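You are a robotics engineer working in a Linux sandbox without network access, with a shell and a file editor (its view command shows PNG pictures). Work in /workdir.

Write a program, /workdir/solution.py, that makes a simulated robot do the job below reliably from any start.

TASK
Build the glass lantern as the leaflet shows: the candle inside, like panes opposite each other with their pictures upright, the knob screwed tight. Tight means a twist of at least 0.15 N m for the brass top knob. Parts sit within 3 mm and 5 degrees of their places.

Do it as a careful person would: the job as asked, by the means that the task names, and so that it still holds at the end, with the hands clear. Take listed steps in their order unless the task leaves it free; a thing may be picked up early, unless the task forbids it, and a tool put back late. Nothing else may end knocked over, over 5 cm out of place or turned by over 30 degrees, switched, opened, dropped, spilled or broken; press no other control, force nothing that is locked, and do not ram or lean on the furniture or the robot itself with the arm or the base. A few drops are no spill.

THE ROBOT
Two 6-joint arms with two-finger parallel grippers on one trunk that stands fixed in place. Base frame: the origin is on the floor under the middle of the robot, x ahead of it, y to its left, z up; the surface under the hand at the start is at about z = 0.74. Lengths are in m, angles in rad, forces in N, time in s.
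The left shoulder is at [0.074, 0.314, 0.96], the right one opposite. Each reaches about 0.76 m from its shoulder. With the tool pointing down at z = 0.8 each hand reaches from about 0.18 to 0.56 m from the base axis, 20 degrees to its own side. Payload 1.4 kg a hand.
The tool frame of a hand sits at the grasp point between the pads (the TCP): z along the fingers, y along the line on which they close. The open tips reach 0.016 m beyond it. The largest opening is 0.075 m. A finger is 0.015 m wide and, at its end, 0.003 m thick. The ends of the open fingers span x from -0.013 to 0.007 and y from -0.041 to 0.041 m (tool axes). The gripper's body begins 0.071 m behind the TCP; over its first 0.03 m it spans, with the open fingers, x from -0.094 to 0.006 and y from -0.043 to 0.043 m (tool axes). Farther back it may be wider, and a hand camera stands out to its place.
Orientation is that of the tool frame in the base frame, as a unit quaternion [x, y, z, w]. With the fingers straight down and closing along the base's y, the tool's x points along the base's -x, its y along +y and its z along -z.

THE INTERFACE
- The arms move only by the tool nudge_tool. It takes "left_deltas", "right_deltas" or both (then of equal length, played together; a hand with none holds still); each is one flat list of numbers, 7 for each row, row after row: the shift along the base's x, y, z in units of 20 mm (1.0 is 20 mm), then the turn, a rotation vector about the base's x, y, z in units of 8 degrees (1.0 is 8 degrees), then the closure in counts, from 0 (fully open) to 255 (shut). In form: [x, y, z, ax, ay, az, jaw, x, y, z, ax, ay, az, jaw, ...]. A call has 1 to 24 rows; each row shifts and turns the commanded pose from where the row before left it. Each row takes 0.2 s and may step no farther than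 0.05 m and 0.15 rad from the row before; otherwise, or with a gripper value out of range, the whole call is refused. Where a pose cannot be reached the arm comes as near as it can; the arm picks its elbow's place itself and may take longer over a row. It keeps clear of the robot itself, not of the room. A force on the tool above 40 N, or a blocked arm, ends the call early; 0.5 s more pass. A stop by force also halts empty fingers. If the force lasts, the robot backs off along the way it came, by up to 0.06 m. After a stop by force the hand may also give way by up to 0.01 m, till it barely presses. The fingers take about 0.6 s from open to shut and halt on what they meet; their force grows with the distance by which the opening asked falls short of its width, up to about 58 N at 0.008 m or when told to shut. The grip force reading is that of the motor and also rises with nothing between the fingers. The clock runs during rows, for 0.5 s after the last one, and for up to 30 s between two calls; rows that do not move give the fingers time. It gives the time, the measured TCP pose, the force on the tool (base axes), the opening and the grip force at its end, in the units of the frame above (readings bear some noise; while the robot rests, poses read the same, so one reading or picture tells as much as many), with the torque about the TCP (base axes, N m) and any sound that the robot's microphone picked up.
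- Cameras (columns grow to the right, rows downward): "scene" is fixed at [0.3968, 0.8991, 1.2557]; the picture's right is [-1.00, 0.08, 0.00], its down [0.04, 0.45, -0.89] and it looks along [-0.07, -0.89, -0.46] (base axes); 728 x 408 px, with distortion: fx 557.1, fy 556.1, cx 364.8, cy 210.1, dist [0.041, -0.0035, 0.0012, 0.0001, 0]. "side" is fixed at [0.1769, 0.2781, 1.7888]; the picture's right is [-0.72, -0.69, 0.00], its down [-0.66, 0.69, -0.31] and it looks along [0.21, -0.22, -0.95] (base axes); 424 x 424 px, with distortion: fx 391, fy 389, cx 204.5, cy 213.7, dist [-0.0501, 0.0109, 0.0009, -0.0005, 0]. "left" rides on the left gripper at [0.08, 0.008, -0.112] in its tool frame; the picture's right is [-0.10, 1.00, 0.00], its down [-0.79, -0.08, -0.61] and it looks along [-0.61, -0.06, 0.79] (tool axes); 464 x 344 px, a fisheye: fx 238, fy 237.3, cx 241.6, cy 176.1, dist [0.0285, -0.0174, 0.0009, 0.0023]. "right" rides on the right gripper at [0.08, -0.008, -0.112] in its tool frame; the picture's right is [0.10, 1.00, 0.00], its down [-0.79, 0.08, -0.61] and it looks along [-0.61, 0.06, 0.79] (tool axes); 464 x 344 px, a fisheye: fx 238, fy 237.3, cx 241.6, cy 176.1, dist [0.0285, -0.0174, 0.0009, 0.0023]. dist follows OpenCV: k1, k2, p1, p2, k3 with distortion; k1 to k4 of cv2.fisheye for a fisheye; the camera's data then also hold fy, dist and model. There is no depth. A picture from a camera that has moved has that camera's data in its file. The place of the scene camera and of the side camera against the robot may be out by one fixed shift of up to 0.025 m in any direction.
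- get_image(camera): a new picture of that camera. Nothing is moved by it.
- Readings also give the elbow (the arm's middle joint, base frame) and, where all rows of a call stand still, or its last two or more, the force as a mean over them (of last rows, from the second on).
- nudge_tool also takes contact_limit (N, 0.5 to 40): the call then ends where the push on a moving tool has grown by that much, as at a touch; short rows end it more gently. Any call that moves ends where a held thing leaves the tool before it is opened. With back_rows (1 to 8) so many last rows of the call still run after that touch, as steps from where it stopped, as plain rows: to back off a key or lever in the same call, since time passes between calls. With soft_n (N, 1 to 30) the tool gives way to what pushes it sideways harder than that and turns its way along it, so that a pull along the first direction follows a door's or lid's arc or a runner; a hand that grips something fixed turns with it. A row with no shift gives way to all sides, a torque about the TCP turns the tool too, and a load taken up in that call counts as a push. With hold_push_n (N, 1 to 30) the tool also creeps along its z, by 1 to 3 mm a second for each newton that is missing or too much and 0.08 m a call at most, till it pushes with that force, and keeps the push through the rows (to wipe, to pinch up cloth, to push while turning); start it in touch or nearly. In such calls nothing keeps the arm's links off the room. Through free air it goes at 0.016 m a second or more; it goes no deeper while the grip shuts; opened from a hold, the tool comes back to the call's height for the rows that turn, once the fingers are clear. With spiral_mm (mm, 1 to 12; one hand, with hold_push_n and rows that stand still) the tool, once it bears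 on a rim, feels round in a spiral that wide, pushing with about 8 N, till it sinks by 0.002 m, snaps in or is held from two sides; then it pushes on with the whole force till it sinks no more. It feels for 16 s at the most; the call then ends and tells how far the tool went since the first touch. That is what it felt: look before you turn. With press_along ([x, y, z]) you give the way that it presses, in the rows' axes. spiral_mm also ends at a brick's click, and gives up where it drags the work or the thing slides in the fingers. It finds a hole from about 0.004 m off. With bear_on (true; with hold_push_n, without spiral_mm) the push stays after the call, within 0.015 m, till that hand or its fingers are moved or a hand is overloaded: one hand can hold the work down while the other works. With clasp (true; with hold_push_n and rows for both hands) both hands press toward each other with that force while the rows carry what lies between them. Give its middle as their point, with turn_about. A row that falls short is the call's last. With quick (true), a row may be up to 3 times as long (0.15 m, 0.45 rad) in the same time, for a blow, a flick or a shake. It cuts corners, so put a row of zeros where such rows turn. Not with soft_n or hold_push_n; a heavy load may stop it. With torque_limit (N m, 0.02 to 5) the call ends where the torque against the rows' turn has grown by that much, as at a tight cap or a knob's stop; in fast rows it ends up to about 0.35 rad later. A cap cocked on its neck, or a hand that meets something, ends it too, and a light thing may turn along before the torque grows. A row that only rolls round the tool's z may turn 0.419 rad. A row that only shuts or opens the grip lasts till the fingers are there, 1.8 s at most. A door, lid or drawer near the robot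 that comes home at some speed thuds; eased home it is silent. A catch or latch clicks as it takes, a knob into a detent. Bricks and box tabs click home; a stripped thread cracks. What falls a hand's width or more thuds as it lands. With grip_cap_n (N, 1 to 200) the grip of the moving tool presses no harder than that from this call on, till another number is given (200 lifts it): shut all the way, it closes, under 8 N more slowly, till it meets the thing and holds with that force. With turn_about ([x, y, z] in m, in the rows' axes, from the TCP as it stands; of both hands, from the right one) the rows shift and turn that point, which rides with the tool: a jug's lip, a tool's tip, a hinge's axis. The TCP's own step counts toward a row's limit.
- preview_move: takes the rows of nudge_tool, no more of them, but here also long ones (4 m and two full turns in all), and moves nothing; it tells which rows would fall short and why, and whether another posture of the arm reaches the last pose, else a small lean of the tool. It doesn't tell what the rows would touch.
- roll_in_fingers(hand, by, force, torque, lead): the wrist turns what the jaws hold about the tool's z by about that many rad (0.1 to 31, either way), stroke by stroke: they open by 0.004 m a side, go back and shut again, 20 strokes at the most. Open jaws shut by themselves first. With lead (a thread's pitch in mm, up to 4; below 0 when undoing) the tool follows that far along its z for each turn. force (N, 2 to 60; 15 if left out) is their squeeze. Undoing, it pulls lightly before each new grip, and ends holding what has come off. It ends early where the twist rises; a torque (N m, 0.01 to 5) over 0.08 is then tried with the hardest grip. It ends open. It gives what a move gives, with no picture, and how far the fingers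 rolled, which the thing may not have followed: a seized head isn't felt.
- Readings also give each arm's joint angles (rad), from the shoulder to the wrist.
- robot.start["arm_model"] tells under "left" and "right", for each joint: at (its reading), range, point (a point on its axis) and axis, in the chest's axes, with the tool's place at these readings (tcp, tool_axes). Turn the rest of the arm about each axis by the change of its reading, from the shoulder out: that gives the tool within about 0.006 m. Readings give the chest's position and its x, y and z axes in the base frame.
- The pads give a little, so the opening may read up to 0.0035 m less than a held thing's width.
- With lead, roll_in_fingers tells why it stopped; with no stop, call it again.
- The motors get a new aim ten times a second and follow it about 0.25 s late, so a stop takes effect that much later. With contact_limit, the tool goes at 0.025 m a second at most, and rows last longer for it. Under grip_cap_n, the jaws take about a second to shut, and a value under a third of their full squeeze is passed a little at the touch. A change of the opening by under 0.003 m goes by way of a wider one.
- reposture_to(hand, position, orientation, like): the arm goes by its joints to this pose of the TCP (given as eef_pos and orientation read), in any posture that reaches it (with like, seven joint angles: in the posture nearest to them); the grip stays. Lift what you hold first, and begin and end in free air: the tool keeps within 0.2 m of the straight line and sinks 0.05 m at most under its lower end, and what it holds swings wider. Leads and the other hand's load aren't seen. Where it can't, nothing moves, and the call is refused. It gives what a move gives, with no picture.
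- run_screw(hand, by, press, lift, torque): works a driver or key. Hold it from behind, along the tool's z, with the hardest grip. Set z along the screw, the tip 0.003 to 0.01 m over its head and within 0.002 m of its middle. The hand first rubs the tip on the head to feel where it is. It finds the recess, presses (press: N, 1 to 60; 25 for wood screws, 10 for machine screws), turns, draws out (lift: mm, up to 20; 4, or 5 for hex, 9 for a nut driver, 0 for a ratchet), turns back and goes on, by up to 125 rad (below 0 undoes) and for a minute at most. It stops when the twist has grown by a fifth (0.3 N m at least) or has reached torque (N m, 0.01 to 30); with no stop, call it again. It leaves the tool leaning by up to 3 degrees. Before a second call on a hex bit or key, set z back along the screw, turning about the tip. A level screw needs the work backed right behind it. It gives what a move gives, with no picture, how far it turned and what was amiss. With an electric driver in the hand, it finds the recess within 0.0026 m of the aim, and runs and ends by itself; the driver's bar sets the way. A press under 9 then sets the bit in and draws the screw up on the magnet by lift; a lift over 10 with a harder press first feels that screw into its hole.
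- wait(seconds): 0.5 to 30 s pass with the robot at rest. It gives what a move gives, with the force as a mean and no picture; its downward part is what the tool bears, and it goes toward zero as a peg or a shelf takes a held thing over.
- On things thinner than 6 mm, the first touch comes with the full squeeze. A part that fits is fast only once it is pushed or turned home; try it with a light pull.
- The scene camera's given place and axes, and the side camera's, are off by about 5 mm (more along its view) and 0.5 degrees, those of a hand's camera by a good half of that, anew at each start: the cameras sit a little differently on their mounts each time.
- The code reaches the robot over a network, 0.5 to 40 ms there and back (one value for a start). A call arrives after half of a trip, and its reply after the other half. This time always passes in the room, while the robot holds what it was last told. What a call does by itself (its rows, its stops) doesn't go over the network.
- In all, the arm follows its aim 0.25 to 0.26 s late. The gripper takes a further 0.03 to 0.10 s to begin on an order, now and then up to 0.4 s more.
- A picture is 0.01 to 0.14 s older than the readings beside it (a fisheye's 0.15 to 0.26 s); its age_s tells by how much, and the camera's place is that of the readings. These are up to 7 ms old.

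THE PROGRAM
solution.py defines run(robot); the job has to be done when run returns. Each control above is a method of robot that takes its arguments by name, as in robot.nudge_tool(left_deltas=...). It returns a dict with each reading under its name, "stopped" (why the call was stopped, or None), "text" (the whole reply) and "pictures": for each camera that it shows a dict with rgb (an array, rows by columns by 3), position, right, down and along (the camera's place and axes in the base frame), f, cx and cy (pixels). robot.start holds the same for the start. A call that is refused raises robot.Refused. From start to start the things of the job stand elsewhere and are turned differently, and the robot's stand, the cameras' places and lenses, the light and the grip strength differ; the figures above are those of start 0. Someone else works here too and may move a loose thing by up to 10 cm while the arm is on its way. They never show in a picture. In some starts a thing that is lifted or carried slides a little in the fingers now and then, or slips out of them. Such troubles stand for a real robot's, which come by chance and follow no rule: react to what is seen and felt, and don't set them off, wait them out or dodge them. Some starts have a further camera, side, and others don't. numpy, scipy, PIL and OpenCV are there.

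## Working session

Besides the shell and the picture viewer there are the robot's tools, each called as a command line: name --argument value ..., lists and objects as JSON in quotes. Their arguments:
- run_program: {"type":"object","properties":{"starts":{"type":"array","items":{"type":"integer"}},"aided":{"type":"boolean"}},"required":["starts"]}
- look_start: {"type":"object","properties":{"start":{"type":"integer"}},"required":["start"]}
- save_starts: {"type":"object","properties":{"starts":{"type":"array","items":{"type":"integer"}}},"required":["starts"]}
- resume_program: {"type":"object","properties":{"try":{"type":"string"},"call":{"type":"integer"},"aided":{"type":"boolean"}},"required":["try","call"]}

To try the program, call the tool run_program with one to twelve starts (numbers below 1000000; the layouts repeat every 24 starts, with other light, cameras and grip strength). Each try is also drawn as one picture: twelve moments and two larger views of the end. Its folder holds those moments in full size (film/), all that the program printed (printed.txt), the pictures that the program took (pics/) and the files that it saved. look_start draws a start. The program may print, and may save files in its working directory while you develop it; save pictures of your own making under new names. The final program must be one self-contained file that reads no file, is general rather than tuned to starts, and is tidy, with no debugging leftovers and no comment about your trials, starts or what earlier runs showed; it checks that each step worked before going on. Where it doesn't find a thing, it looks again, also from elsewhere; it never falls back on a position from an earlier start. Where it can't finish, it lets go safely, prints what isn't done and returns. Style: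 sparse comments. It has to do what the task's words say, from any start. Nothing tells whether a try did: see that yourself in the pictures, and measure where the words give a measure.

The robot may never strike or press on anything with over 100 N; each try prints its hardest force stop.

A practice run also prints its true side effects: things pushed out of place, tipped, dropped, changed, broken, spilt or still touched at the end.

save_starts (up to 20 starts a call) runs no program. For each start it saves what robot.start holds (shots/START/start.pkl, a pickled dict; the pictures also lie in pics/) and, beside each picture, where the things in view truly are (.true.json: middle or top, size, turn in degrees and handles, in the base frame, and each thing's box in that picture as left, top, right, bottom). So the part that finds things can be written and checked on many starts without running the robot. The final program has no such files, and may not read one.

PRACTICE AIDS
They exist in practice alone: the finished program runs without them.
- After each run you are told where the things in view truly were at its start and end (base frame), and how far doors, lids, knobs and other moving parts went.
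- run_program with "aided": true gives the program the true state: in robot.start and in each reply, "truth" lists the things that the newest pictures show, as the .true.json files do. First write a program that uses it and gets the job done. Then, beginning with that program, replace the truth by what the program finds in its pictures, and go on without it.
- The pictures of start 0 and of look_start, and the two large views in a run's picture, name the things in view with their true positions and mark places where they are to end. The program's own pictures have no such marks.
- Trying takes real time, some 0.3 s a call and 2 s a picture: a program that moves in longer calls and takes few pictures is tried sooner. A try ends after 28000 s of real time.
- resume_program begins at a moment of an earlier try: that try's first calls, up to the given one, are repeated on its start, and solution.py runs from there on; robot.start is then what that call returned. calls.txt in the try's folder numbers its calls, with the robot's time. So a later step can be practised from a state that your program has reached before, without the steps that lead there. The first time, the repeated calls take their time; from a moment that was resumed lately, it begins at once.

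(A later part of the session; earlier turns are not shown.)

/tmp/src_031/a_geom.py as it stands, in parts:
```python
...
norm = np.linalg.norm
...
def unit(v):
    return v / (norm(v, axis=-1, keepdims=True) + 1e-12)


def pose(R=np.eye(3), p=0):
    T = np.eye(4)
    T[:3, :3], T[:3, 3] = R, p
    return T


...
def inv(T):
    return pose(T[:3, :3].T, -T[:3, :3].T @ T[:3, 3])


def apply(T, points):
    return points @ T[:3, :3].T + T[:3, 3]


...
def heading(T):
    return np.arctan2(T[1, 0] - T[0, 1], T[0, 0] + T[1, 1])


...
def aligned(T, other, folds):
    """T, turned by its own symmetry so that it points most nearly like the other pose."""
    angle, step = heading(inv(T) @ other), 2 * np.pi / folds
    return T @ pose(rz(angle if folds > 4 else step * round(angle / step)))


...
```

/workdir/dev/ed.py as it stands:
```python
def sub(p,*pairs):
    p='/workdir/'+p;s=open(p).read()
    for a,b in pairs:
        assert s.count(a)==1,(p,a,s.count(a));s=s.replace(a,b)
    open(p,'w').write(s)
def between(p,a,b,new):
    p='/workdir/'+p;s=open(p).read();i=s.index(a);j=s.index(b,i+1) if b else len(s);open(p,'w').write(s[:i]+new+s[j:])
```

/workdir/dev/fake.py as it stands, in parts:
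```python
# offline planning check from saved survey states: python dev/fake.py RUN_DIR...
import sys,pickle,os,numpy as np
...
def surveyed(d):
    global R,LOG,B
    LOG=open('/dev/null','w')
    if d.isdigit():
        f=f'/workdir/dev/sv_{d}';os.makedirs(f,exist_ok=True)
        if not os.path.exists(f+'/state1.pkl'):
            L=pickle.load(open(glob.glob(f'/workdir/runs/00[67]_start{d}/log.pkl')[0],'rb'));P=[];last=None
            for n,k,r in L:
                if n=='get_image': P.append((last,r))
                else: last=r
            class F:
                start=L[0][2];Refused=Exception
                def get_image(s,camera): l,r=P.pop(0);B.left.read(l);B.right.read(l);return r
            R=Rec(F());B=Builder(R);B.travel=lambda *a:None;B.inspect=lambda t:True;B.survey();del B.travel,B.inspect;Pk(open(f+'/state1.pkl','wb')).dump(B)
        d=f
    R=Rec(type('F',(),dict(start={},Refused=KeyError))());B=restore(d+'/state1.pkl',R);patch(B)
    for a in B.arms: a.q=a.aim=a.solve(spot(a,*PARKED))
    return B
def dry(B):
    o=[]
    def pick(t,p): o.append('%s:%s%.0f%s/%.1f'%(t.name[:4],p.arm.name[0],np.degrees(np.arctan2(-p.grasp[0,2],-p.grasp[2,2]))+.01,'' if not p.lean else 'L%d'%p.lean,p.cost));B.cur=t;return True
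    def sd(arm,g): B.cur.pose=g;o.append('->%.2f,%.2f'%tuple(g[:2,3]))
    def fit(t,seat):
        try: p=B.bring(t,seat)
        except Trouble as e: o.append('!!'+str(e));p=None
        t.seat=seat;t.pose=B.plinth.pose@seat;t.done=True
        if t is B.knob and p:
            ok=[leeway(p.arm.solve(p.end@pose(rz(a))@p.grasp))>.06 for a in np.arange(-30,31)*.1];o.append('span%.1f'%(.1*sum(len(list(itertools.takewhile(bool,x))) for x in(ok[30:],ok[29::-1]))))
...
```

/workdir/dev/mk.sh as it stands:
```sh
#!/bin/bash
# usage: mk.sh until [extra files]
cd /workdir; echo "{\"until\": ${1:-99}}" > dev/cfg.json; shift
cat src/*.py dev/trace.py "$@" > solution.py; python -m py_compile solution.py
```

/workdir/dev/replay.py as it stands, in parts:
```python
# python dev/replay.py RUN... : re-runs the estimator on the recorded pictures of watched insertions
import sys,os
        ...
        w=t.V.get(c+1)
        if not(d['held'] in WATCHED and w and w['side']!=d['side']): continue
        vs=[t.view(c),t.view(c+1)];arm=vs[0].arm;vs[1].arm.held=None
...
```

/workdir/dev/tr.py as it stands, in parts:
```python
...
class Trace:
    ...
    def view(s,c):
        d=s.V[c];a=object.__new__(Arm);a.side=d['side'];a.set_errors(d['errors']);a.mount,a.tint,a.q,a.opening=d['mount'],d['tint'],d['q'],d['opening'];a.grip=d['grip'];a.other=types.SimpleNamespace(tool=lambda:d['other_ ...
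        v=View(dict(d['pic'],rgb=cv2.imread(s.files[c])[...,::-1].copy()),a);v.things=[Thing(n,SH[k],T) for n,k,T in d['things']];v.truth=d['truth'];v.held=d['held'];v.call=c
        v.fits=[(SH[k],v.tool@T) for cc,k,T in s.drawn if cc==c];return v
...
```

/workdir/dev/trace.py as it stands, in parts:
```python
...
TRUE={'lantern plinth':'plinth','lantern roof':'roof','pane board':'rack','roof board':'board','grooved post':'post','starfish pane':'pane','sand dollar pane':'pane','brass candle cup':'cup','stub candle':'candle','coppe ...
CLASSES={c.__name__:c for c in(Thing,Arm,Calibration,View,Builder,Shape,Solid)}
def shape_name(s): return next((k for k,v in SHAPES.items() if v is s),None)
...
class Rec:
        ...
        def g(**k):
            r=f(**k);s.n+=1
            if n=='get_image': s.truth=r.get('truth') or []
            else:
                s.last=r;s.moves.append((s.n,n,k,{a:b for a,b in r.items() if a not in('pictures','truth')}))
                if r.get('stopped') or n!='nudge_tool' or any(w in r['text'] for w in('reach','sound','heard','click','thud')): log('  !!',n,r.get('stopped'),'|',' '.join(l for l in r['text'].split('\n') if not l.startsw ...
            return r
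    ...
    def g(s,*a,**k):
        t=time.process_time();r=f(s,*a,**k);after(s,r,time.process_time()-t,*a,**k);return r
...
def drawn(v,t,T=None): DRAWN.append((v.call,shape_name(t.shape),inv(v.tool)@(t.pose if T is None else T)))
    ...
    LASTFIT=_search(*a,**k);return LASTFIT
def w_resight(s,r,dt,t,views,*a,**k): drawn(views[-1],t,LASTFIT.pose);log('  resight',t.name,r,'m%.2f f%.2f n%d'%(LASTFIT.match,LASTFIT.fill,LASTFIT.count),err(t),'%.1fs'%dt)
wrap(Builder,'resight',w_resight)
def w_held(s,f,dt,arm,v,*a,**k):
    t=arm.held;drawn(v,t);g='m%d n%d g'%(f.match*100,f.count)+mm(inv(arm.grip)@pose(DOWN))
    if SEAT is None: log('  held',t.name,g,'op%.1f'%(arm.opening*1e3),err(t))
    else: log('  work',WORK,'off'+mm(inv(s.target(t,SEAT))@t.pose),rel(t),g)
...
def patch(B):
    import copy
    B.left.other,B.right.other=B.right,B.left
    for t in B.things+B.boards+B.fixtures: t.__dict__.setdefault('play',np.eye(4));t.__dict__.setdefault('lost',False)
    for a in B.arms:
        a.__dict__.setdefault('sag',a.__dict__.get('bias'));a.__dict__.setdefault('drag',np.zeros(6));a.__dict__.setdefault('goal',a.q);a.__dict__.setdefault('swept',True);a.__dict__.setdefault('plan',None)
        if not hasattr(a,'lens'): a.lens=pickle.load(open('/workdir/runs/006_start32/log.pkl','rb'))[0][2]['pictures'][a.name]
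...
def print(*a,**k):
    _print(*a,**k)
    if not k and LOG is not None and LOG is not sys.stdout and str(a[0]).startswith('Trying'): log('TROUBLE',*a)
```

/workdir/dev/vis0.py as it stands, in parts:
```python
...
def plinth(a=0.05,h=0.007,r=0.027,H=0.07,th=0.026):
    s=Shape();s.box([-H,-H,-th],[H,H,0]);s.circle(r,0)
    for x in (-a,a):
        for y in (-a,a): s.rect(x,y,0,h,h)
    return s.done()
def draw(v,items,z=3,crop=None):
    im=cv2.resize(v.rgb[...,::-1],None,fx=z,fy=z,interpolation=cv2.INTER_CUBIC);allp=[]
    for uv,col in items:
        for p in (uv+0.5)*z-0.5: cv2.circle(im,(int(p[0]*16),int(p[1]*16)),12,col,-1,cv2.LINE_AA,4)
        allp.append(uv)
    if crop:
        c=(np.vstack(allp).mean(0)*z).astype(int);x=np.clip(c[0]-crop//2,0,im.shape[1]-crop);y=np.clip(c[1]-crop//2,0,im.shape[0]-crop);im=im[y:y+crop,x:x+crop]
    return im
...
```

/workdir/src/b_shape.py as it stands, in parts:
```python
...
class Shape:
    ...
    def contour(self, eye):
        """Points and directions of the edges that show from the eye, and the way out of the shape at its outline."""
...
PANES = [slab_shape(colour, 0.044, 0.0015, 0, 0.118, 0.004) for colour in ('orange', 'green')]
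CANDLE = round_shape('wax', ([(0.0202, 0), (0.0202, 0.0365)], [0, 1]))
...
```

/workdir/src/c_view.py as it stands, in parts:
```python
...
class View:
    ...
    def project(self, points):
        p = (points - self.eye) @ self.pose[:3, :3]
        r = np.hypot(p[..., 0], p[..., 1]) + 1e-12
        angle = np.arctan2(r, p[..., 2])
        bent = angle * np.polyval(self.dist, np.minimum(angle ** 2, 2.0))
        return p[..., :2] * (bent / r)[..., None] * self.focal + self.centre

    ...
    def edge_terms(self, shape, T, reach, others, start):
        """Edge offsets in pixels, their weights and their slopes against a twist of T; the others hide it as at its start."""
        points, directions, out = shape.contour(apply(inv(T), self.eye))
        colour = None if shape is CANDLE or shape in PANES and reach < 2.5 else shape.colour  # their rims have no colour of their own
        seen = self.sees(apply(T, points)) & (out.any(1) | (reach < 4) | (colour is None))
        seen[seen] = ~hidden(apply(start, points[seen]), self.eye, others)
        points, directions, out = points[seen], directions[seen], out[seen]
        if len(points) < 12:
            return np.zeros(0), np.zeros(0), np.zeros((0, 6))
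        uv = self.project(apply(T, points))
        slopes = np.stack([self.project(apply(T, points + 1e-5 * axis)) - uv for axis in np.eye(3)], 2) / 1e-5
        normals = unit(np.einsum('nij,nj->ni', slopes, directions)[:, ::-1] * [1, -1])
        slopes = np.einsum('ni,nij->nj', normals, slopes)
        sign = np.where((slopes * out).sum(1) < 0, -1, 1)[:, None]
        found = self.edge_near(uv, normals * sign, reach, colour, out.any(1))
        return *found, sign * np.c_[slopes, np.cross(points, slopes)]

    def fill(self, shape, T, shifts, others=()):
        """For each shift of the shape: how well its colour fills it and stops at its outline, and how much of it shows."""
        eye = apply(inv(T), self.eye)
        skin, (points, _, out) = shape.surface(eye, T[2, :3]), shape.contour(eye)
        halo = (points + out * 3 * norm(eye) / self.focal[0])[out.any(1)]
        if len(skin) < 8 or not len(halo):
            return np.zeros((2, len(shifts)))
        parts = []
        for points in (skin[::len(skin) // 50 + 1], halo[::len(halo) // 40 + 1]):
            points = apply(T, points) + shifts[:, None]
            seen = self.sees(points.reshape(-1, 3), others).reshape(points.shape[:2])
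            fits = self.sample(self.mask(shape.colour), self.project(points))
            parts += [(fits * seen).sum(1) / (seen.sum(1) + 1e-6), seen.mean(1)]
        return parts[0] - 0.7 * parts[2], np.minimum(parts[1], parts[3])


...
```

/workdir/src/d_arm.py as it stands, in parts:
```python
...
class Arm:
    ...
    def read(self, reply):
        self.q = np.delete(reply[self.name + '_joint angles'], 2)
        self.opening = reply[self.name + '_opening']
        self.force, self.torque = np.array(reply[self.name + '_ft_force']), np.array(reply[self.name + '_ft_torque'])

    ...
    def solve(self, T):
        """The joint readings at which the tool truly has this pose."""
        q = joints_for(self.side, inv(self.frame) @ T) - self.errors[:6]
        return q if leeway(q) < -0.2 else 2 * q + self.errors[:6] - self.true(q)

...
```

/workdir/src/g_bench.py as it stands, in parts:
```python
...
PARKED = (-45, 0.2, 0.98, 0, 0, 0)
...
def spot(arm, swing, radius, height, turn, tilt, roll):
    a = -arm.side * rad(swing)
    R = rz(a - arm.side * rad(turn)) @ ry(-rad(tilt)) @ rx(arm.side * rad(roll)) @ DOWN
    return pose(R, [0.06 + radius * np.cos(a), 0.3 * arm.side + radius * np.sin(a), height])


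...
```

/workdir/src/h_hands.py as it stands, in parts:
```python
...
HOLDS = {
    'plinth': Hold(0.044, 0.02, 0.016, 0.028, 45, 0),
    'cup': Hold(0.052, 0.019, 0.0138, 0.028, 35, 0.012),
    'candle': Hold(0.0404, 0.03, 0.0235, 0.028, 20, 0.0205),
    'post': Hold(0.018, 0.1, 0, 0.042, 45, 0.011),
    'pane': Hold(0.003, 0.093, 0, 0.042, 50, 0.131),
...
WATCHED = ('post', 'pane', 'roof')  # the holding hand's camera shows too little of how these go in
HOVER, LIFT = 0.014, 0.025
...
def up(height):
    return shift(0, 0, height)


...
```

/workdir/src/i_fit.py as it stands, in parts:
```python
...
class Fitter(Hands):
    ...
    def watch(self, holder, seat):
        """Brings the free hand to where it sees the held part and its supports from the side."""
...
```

View /workdir/v/a.png

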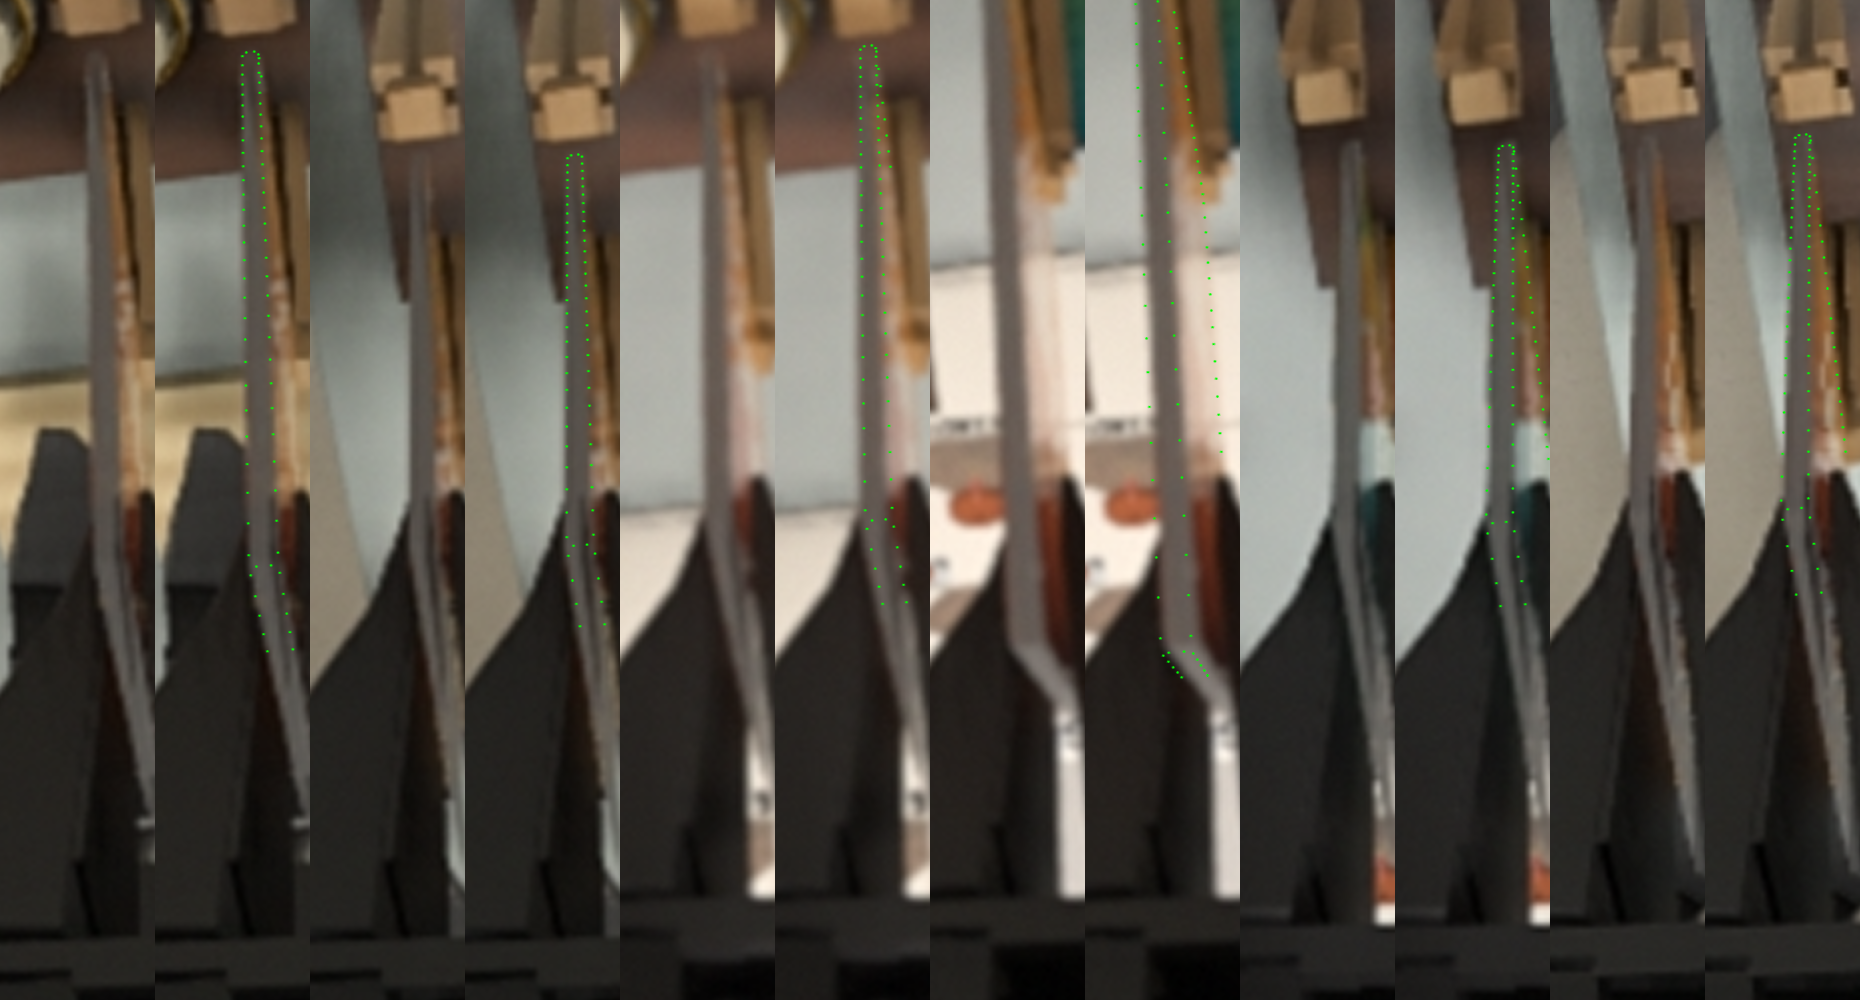

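```bash
cd /workdir; cat > /tmp/e1.py <<'EOF'
exec(open('/workdir/dev/ed.py').read())
sub('src/c_view.py',("""        points, directions, out = shape.contour(apply(inv(T), self.eye))
        colour = None if shape is CANDLE or shape in PANES and reach < 2.5 else shape.colour  # their rims have no colour of their own
""","""        eye = apply(inv(T), self.eye)
        points, directions, out = shape.contour(eye)
        plain = shape is CANDLE or shape in PANES and (reach < 2.5 or abs(unit(eye)[1]) < 0.15)  # their rims have no colour of their own
        colour = None if plain else shape.colour
"""),("(out.any(1) | (reach < 4) | (colour is None))","(out.any(1) | (reach < 4) | plain)"))
sub('dev/replay.py',("if not(d['held'] in WATCHED and","if not(d['held'] in os.environ.get('K','post pane roof').split() and"))
EOF
python /tmp/e1.py; export OMP_NUM_THREADS=1; R="030_start50 030_start51 031_start52 031_start54 031_start55"; K=pane V=1 python dev/replay.py $R > /tmp/o2.txt 2>&1; grep -E "True" /tmp/o2.txt | awk 'NR%2==0' | cut -c1-170; tail -1 /tmp/o2.txt
```

```text
281 pane True off [ -0.83  -0.32 136.93] [-0.19  0.28  0.05] err [ 0.1  -0.23  0.93] g [-0.17  0.45  0.86] [0.02 0.2  0.05] m0.71
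316 pane True off [ -0.4    5.82 147.29] [0.42 0.09 0.15] err [-1.58  0.38  2.29] g [-1.1   0.19  1.53] [-0.07  0.17 -0.03] m0.80
350 pane True off [ -7.44  -1.71 142.26] [-0.28  0.37  0.21] err [-1.41 -0.84  1.25] g [-1.84  0.38 -0.11] [0.02 0.29 0.03] m0.82
387 pane True off [ -4.13   5.81 138.4 ] [ 0.18  0.64 -0.01] err [-0.53  0.06  0.39] g [-0.36  0.23  0.35] [ 0.02  0.28 -0.07] m0.85
272 pane True off [ -4.53   0.78 145.81] [-0.21 -0.22  0.12] err [ 0.16 -0.65  0.81] g [-2.79 -0.06  1.48] [-0.31 -0.04  0.05] m0.80
309 pane True off [  2.32  -0.16 147.18] [0.04 0.33 0.39] err [-0.04 -0.26  2.18] g [ 0.14 -0.23  1.61] [-0.18  0.05 -0.16] m0.82
343 pane True off [ -1.46  -1.71 143.11] [-0.24 -0.93  0.29] err [-1.68  0.68  1.1 ] g [-0.06  0.33  0.18] [-0.23 -0.61  0.43] m0.83
379 pane True off [  1.3    2.71 141.25] [0.04 0.38 0.4 ] err [0.08 0.42 0.24] g [ 1.22  0.03 -1.6 ] [-0.14 -0.08  0.08] m0.88
332 pane True off [  0.18  -2.14 148.17] [-0.6  -0.49  0.72] err [-0.9   0.22  1.16] g [-0.99 -0.29  1.62] [-0.42 -0.22  0.22] m0.88
340 pane True off [ -0.65   0.42 136.73] [ 0.04 -0.31  0.07] err [-0.77 -0.23  1.73] g [-0.9  -0.31  1.85] [-0.46 -0.28  0.29] m0.87
377 pane True off [ -0.5    0.01 136.14] [-0.24  0.03  0.32] err [0.03 1.64 2.14] g [0.47 0.07 1.39] [-0.1   0.12  0.24] m0.84
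412 pane True off [ -0.    -0.42 136.35] [ 0.05  0.13 -0.03] err [-2.5   0.28  1.35] g [-0.46  0.12  0.22] [-0.21  0.32  0.5 ] m0.87
448 pane True off [  0.47  -2.45 135.61] [0.49 0.08 0.23] err [ 1.15  2.58 -0.39] g [ 0.34  0.32 -0.56] [0.06 0.42 0.35] m0.80
376 pane True off [ -0.13  -0.85 136.12] [ 0.07  0.21 -0.09] err [ 0.51 -0.32  1.12] g [-2.82 -0.44 -3.52] [-0.17 -0.36  0.04] m0.74
411 pane True off [ -0.57  -0.42 136.2 ] [ 0.06 -0.09  0.59] err [0.77 0.55 1.2 ] g [-2.91 -0.06  3.3 ] [-0.13  0.1   0.46] m0.81
452 pane True off [ -0.68   0.02 136.5 ] [ 0.12  0.07 -0.04] err [-0.86 -0.55  1.5 ] g [-1.69 -0.18  1.2 ] [-0.08  0.06  0.17] m0.80
488 pane True off [ -0.81  -1.44 135.7 ] [0.13 0.18 0.3 ] err [0.08 1.17 0.7 ] g [-0.77 -0.15  0.87] [-0.1  -0.01  0.37] m0.83
340 pane True off [  1.84   1.13 141.13] [-0.09  0.71  0.6 ] err [-0.52  0.36  1.13] g [ 0.03 -0.47 -2.64] [-0.04  0.49 -0.39] m0.82
374 pane True off [  1.11  -2.43 138.88] [-0.05 -0.28  0.32] err [-0.4   0.49  0.88] g [ 2.48  0.17 -5.9 ] [ 0.07 -0.66  0.43] m0.75
414 pane True off [  3.7    3.08 145.46] [0.03 0.4  0.55] err [ 0.45 -0.11  1.46] g [ 4.22 -0.02  0.06] [-0.05 -0.33  0.13] m0.82
427 pane True off [ -1.17  -0.34 135.16] [-0.2  -0.38  0.  ] err [0.68 0.76 1.16] g [ 3.35 -0.06  0.88] [-0.21 -0.6   0.19] m0.83
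pane 19 rms of medians [0.8  0.72 1.12] rms all [0.92 0.78 1.18] worst [('50', 316, array([2.5, 0.4, 2.3])), ('52', 332, array([1.1, 0.2, 2.3])), ('52', 407, array([2.5, 0.8, 1.9])), ('52', 445, array([1.2, 3.6, 1.6]))]
```

```bash
cd /workdir; export OMP_NUM_THREADS=1; python dev/tr.py 031_start52 a 3 4 620 413r 413 412  2>&1 | tail -1
```

```text
(no output)
```

View /workdir/v/a.png

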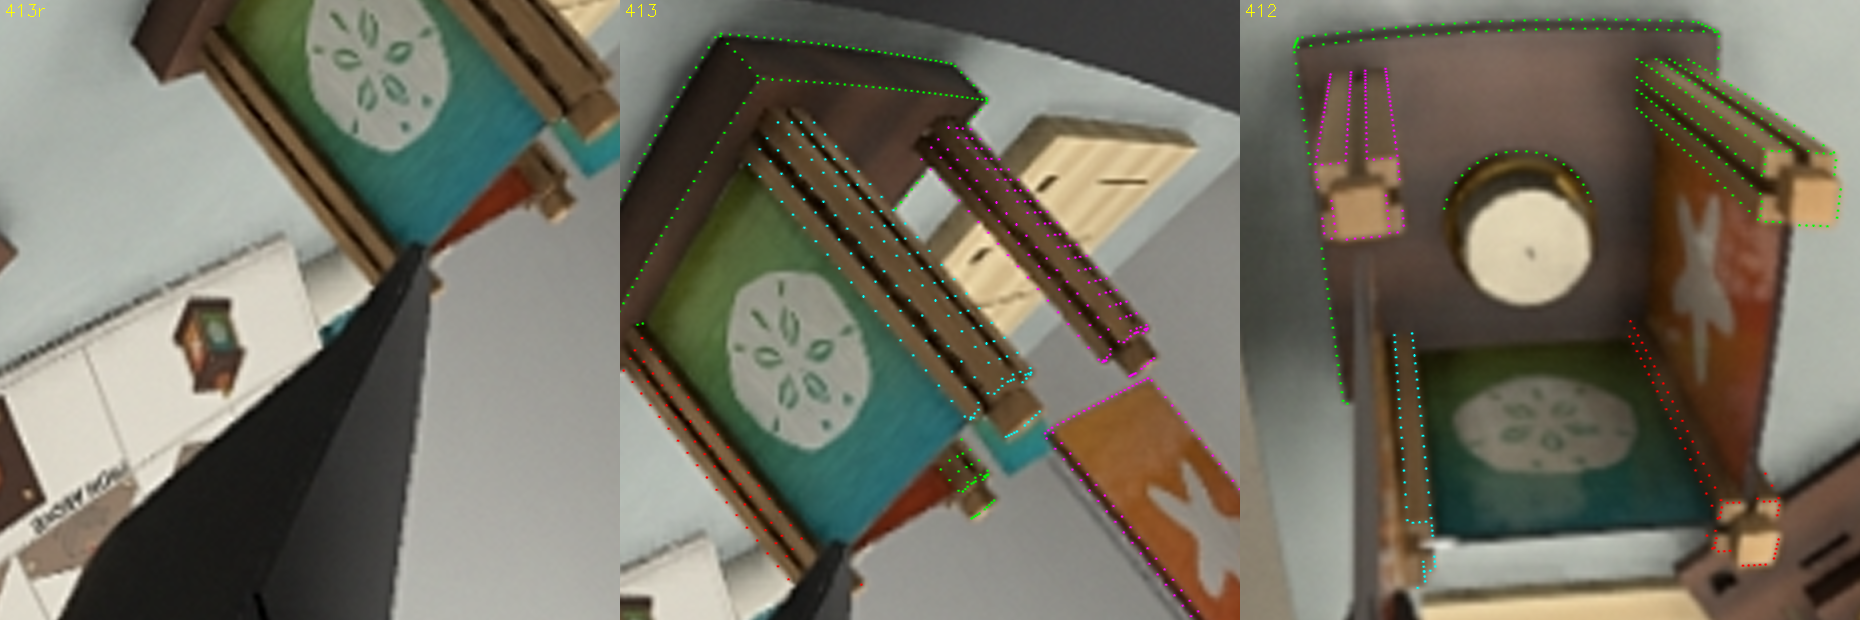

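```bash
cd /workdir; export OMP_NUM_THREADS=1; cat > /tmp/c4.py <<'EOF'
import sys;sys.argv=['x']
exec(open('/workdir/dev/tr.py').read())
im=[]
for run,c in(('031_start52',413),('031_start52',338)):
    v=Trace(run).view(c);sh,T=[f for f in v.fits if f[0] in PANES][-1]
    print(apply(inv(T),v.eye))
    m=v.project(apply(T,sh.middle))*7
    for it in([],[(sh,T)]):
        a=draw(v,it,7);x,y=max(0,int(m[0])-330),max(0,int(m[1])-380);im.append(a[y:y+700,x:x+480])
cv2.imwrite('/workdir/v/a.png',np.hstack(im))
EOF
python /tmp/c4.py
```

```text
[ 0.3  -0.14  0.03]
[ 0.2  -0.14  0.02]
```

View /workdir/v/a.png

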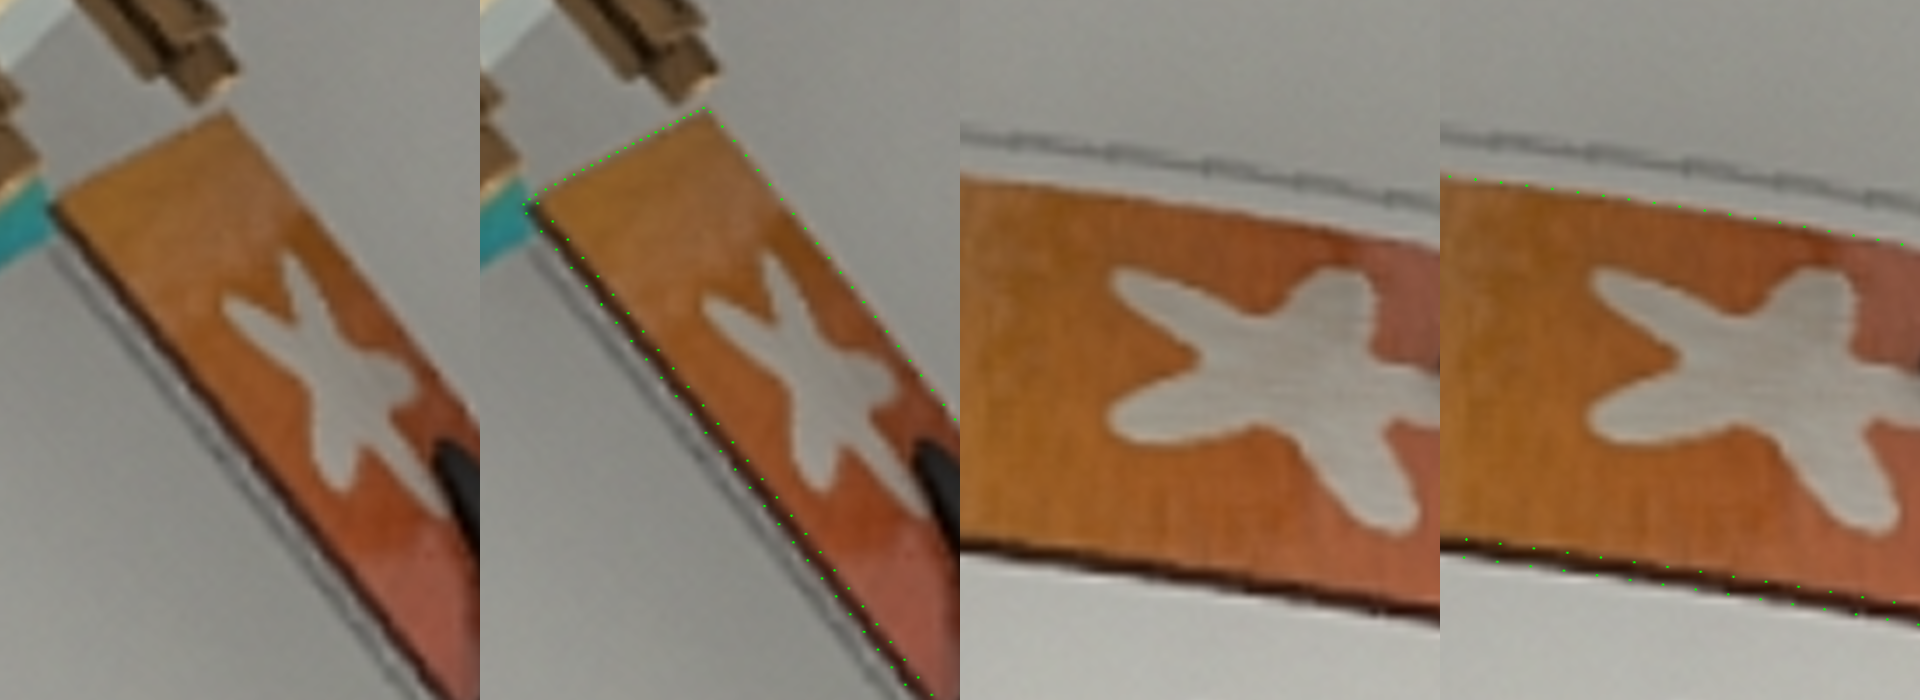

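```bash
cd /workdir; export OMP_NUM_THREADS=1; cat > /tmp/e1.py <<'EOF'
exec(open('/workdir/dev/ed.py').read())
sub('dev/fake.py',("""        t.seat=seat;t.pose=B.plinth.pose@seat;t.done=True
""","""        if p and t.name in WATCHED:
            a=p.arm;a.held,a.grip,q0=t,inv(p.grasp),a.q;t.pose=up(HOLDS[t.name].entry+HOVER)@p.end;a.q=a.solve(t.pose@p.grasp);got=[]
            def tr(arm,T,alone=True): s=apply(inv(t.pose),(T@arm.mount)[:3,3]);got.append('w%.0f/%.0f'%(np.degrees(np.arctan2(abs(s[0]),abs(s[1]))),100*norm(s[:2])))
            B.travel=tr
            try: B.watch(a,aligned(seat,inv(B.plinth.pose)@p.end,t.shape.folds))
            except Trouble as e: got.append('!!nowatch')
            o.extend(got);a.held,a.q=None,q0
        t.seat=seat;t.pose=B.plinth.pose@seat;t.done=True
"""),("o.append('->%.2f,%.2f'%tuple(g[:2,3]))","o.append('->%.2f,%.2f'%tuple(g[:2,3])+(',%.0f'%(np.degrees(heading(g))%90))*(B.cur is B.plinth))"),
("    for a in B.arms: a.q=a.aim=a.solve(spot(a,*PARKED))\n","    for a in B.arms: a.q=a.aim=a.solve(spot(a,*PARKED))\n    exec(os.environ.get('X',''),globals())\n"))
sub('dev/trace.py',("a.__dict__.setdefault('plan',None)","a.__dict__.setdefault('plan',None);a.__dict__.setdefault('engaged',False);a.__dict__.setdefault('sighted',None)"),
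("def w_held(s,f,dt,arm,v,*a,**k):\n    t=arm.held;drawn(v,t);","def w_held(s,f,dt,arm,vs,*a,**k):\n    t=arm.held;[drawn(v,t) for v in vs];"),
("CLASSES={c.__name__:c for c in(Thing,Arm,Calibration,View,Builder,Shape,Solid)}","CLASSES={c.__name__:c for c in(Thing,Arm,Calibration,View,Builder,Shape,Solid,Fit)}"),
("def w_resight(s,r,dt,t,views,*a,**k): drawn(views[-1],t,LASTFIT.pose);","def w_resight(s,r,dt,t,views,*a,**k): views and drawn(views[-1],t,LASTFIT.pose);"))
EOF
python /tmp/e1.py; dev/mk.sh 99; D="/workdir/runs/031_start52 /workdir/runs/031_start54 /workdir/runs/031_start55 /workdir/runs/030_start50"; (python dev/fake.py $D > /tmp/o1.txt 2>&1 &); X="
_s=Builder.sites
B.sites=lambda:[x for x in _s(B) if abs(np.degrees(heading(x[-1]))-45)<1]" python dev/fake.py $D; sleep 10; cat /tmp/o1.txt
```

```text
52 cup:l0/0.5 ->0.23,0.01 plin:l0/0.5 ->0.30,0.17,45 cup:l0/0.5 cand:l0/0.6 post:l0/0.6 w12/24 post:l0/0.6 w39/24 post:l0/0.6 w44/28 post:l-10/0.7 w32/24 pane:l-10/1.2 w31/26 pane:l-10/0.8 w17/32 pane:l-30/1.4 w23/31 pane:l-10/0.9 w20/32 roof:l-20/1.0 w36/28 cowl:r-30/1.0 knob:r0/0.6 ->0.22,0.01 knob:l0/0.7 span3.9 8s
54 cup:l0/0.5 ->0.33,-0.01 plin:l0/0.6 ->0.39,0.15,45 cup:l0/0.5 cand:r-20/0.9 post:l0/0.6 w32/24 post:l0/0.6 w31/24 post:l-10/0.7 w34/24 post:l-20/0.9 w40/24 pane:l-10/0.9 w22/28 pane:l-10/0.9 w26/24 pane:l-30/1.5 w32/31 pane:l-20L7/1.5 w10/24 roof:r-30/1.0 w16/28 cowl:r-40/1.4 knob:r-30/1.0 ->0.32,-0.01 knob:l0/0.7 span3.2 5s
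55 plin:r0/0.6 ->0.36,-0.06,45 cup:r0/0.5 cand:r0/0.5 post:l0/0.7 w35/28 post:l-10/0.7 w38/24 post:l-20/0.9 w39/24 post:l-20/0.9 w42/28 pane:r-40L3/1.5 w23/28 pane:l-30/1.1 w11/26 !!there is no way to carry the pane pane:l-30L5/1.5 w13/23 roof:r0/0.5 w60/28 cowl:r0/0.6 knob:r10/0.8 ->0.28,0.05 knob:r0/0.6 span3.7 5s
50 plin:l0/0.5 ->0.39,0.11,45 cup:l0/0.5 cand:r0/0.6 post:l0/0.6 w35/24 post:l0/0.5 w11/24 post:l0/0.6 w31/28 post:l-20/0.8 w37/24 pane:l0/0.8 w24/28 pane:l-10/0.8 w24/24 pane:l-40/2.0 w35/32 pane:l-10L5/1.2 w7/24 roof:r-20/0.9 w22/28 cowl:r-30/1.0 knob:r0/0.7 ->0.32,-0.01 knob:l0/0.7 span3.3 5s
52 cup:l0/0.5 ->0.23,-0.01 plin:l0/0.5 ->0.31,0.13,0 cup:l0/0.5 cand:l0/0.6 post:l0/0.6 w32/24 post:l0/0.5 w32/24 post:l0/0.6 w9/24 post:l-10/0.7 w38/24 pane:l-20/1.1 w55/24 pane:l-10/0.9 w3/28 pane:l-10/0.9 w65/32 pane:l-10/0.9 w9/23 roof:r-20/1.1 w69/28 cowl:r-20/1.0 knob:r0/0.6 ->0.22,-0.01 knob:l0/0.8 span3.3 8s
54 cup:l0/0.5 ->0.33,-0.05 plin:l0/0.6 ->0.36,0.11,0 cup:l0/0.5 cand:r0/0.6 post:l0/0.6 w19/24 post:l0/0.6 w10/24 post:l-10/0.7 w35/26 post:l-20/0.9 w26/28 pane:l-20/1.1 w32/22 pane:l-20/1.0 w4/28 pane:l-10/1.0 w59/24 pane:l-20L7/1.5 w3/23 roof:r-20/0.9 w69/28 cowl:r-30/1.2 knob:r-30/1.0 ->0.32,-0.05 knob:l0/0.8 span3.1 5s
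55 plin:r0/0.6 ->0.36,-0.03,0 cup:r0/0.5 cand:r0/0.5 post:l0/0.6 w53/27 post:l-10/0.8 w48/22 post:l-30/1.0 w33/26 post:l-20/0.9 w29/28 pane:l-20/1.0 w25/28 pane:l-40/1.4 w20/23 pane:l-40/1.4 w1/28 pane:l-20L5/1.4 w48/24 roof:r0/0.6 w24/28 cowl:r0/0.6 knob:r10/0.8 ->0.28,-0.17 knob:r0/0.7 span3.3 6s
50 plin:l0/0.5 ->0.37,0.09,0 cup:l0/0.5 cand:r0/0.6 post:l0/0.5 w21/24 post:l0/0.5 w31/26 post:l0/0.7 w53/31 post:l-20/0.9 w25/24 pane:l-20/1.0 w29/28 pane:l-10/0.9 w6/24 pane:l-10/0.9 w56/24 pane:l-10L5/1.2 w19/26 roof:r-20/0.9 w70/28 cowl:r-20/0.9 knob:r0/0.7 ->0.32,-0.05 knob:l0/0.7 span3.2 5s
```

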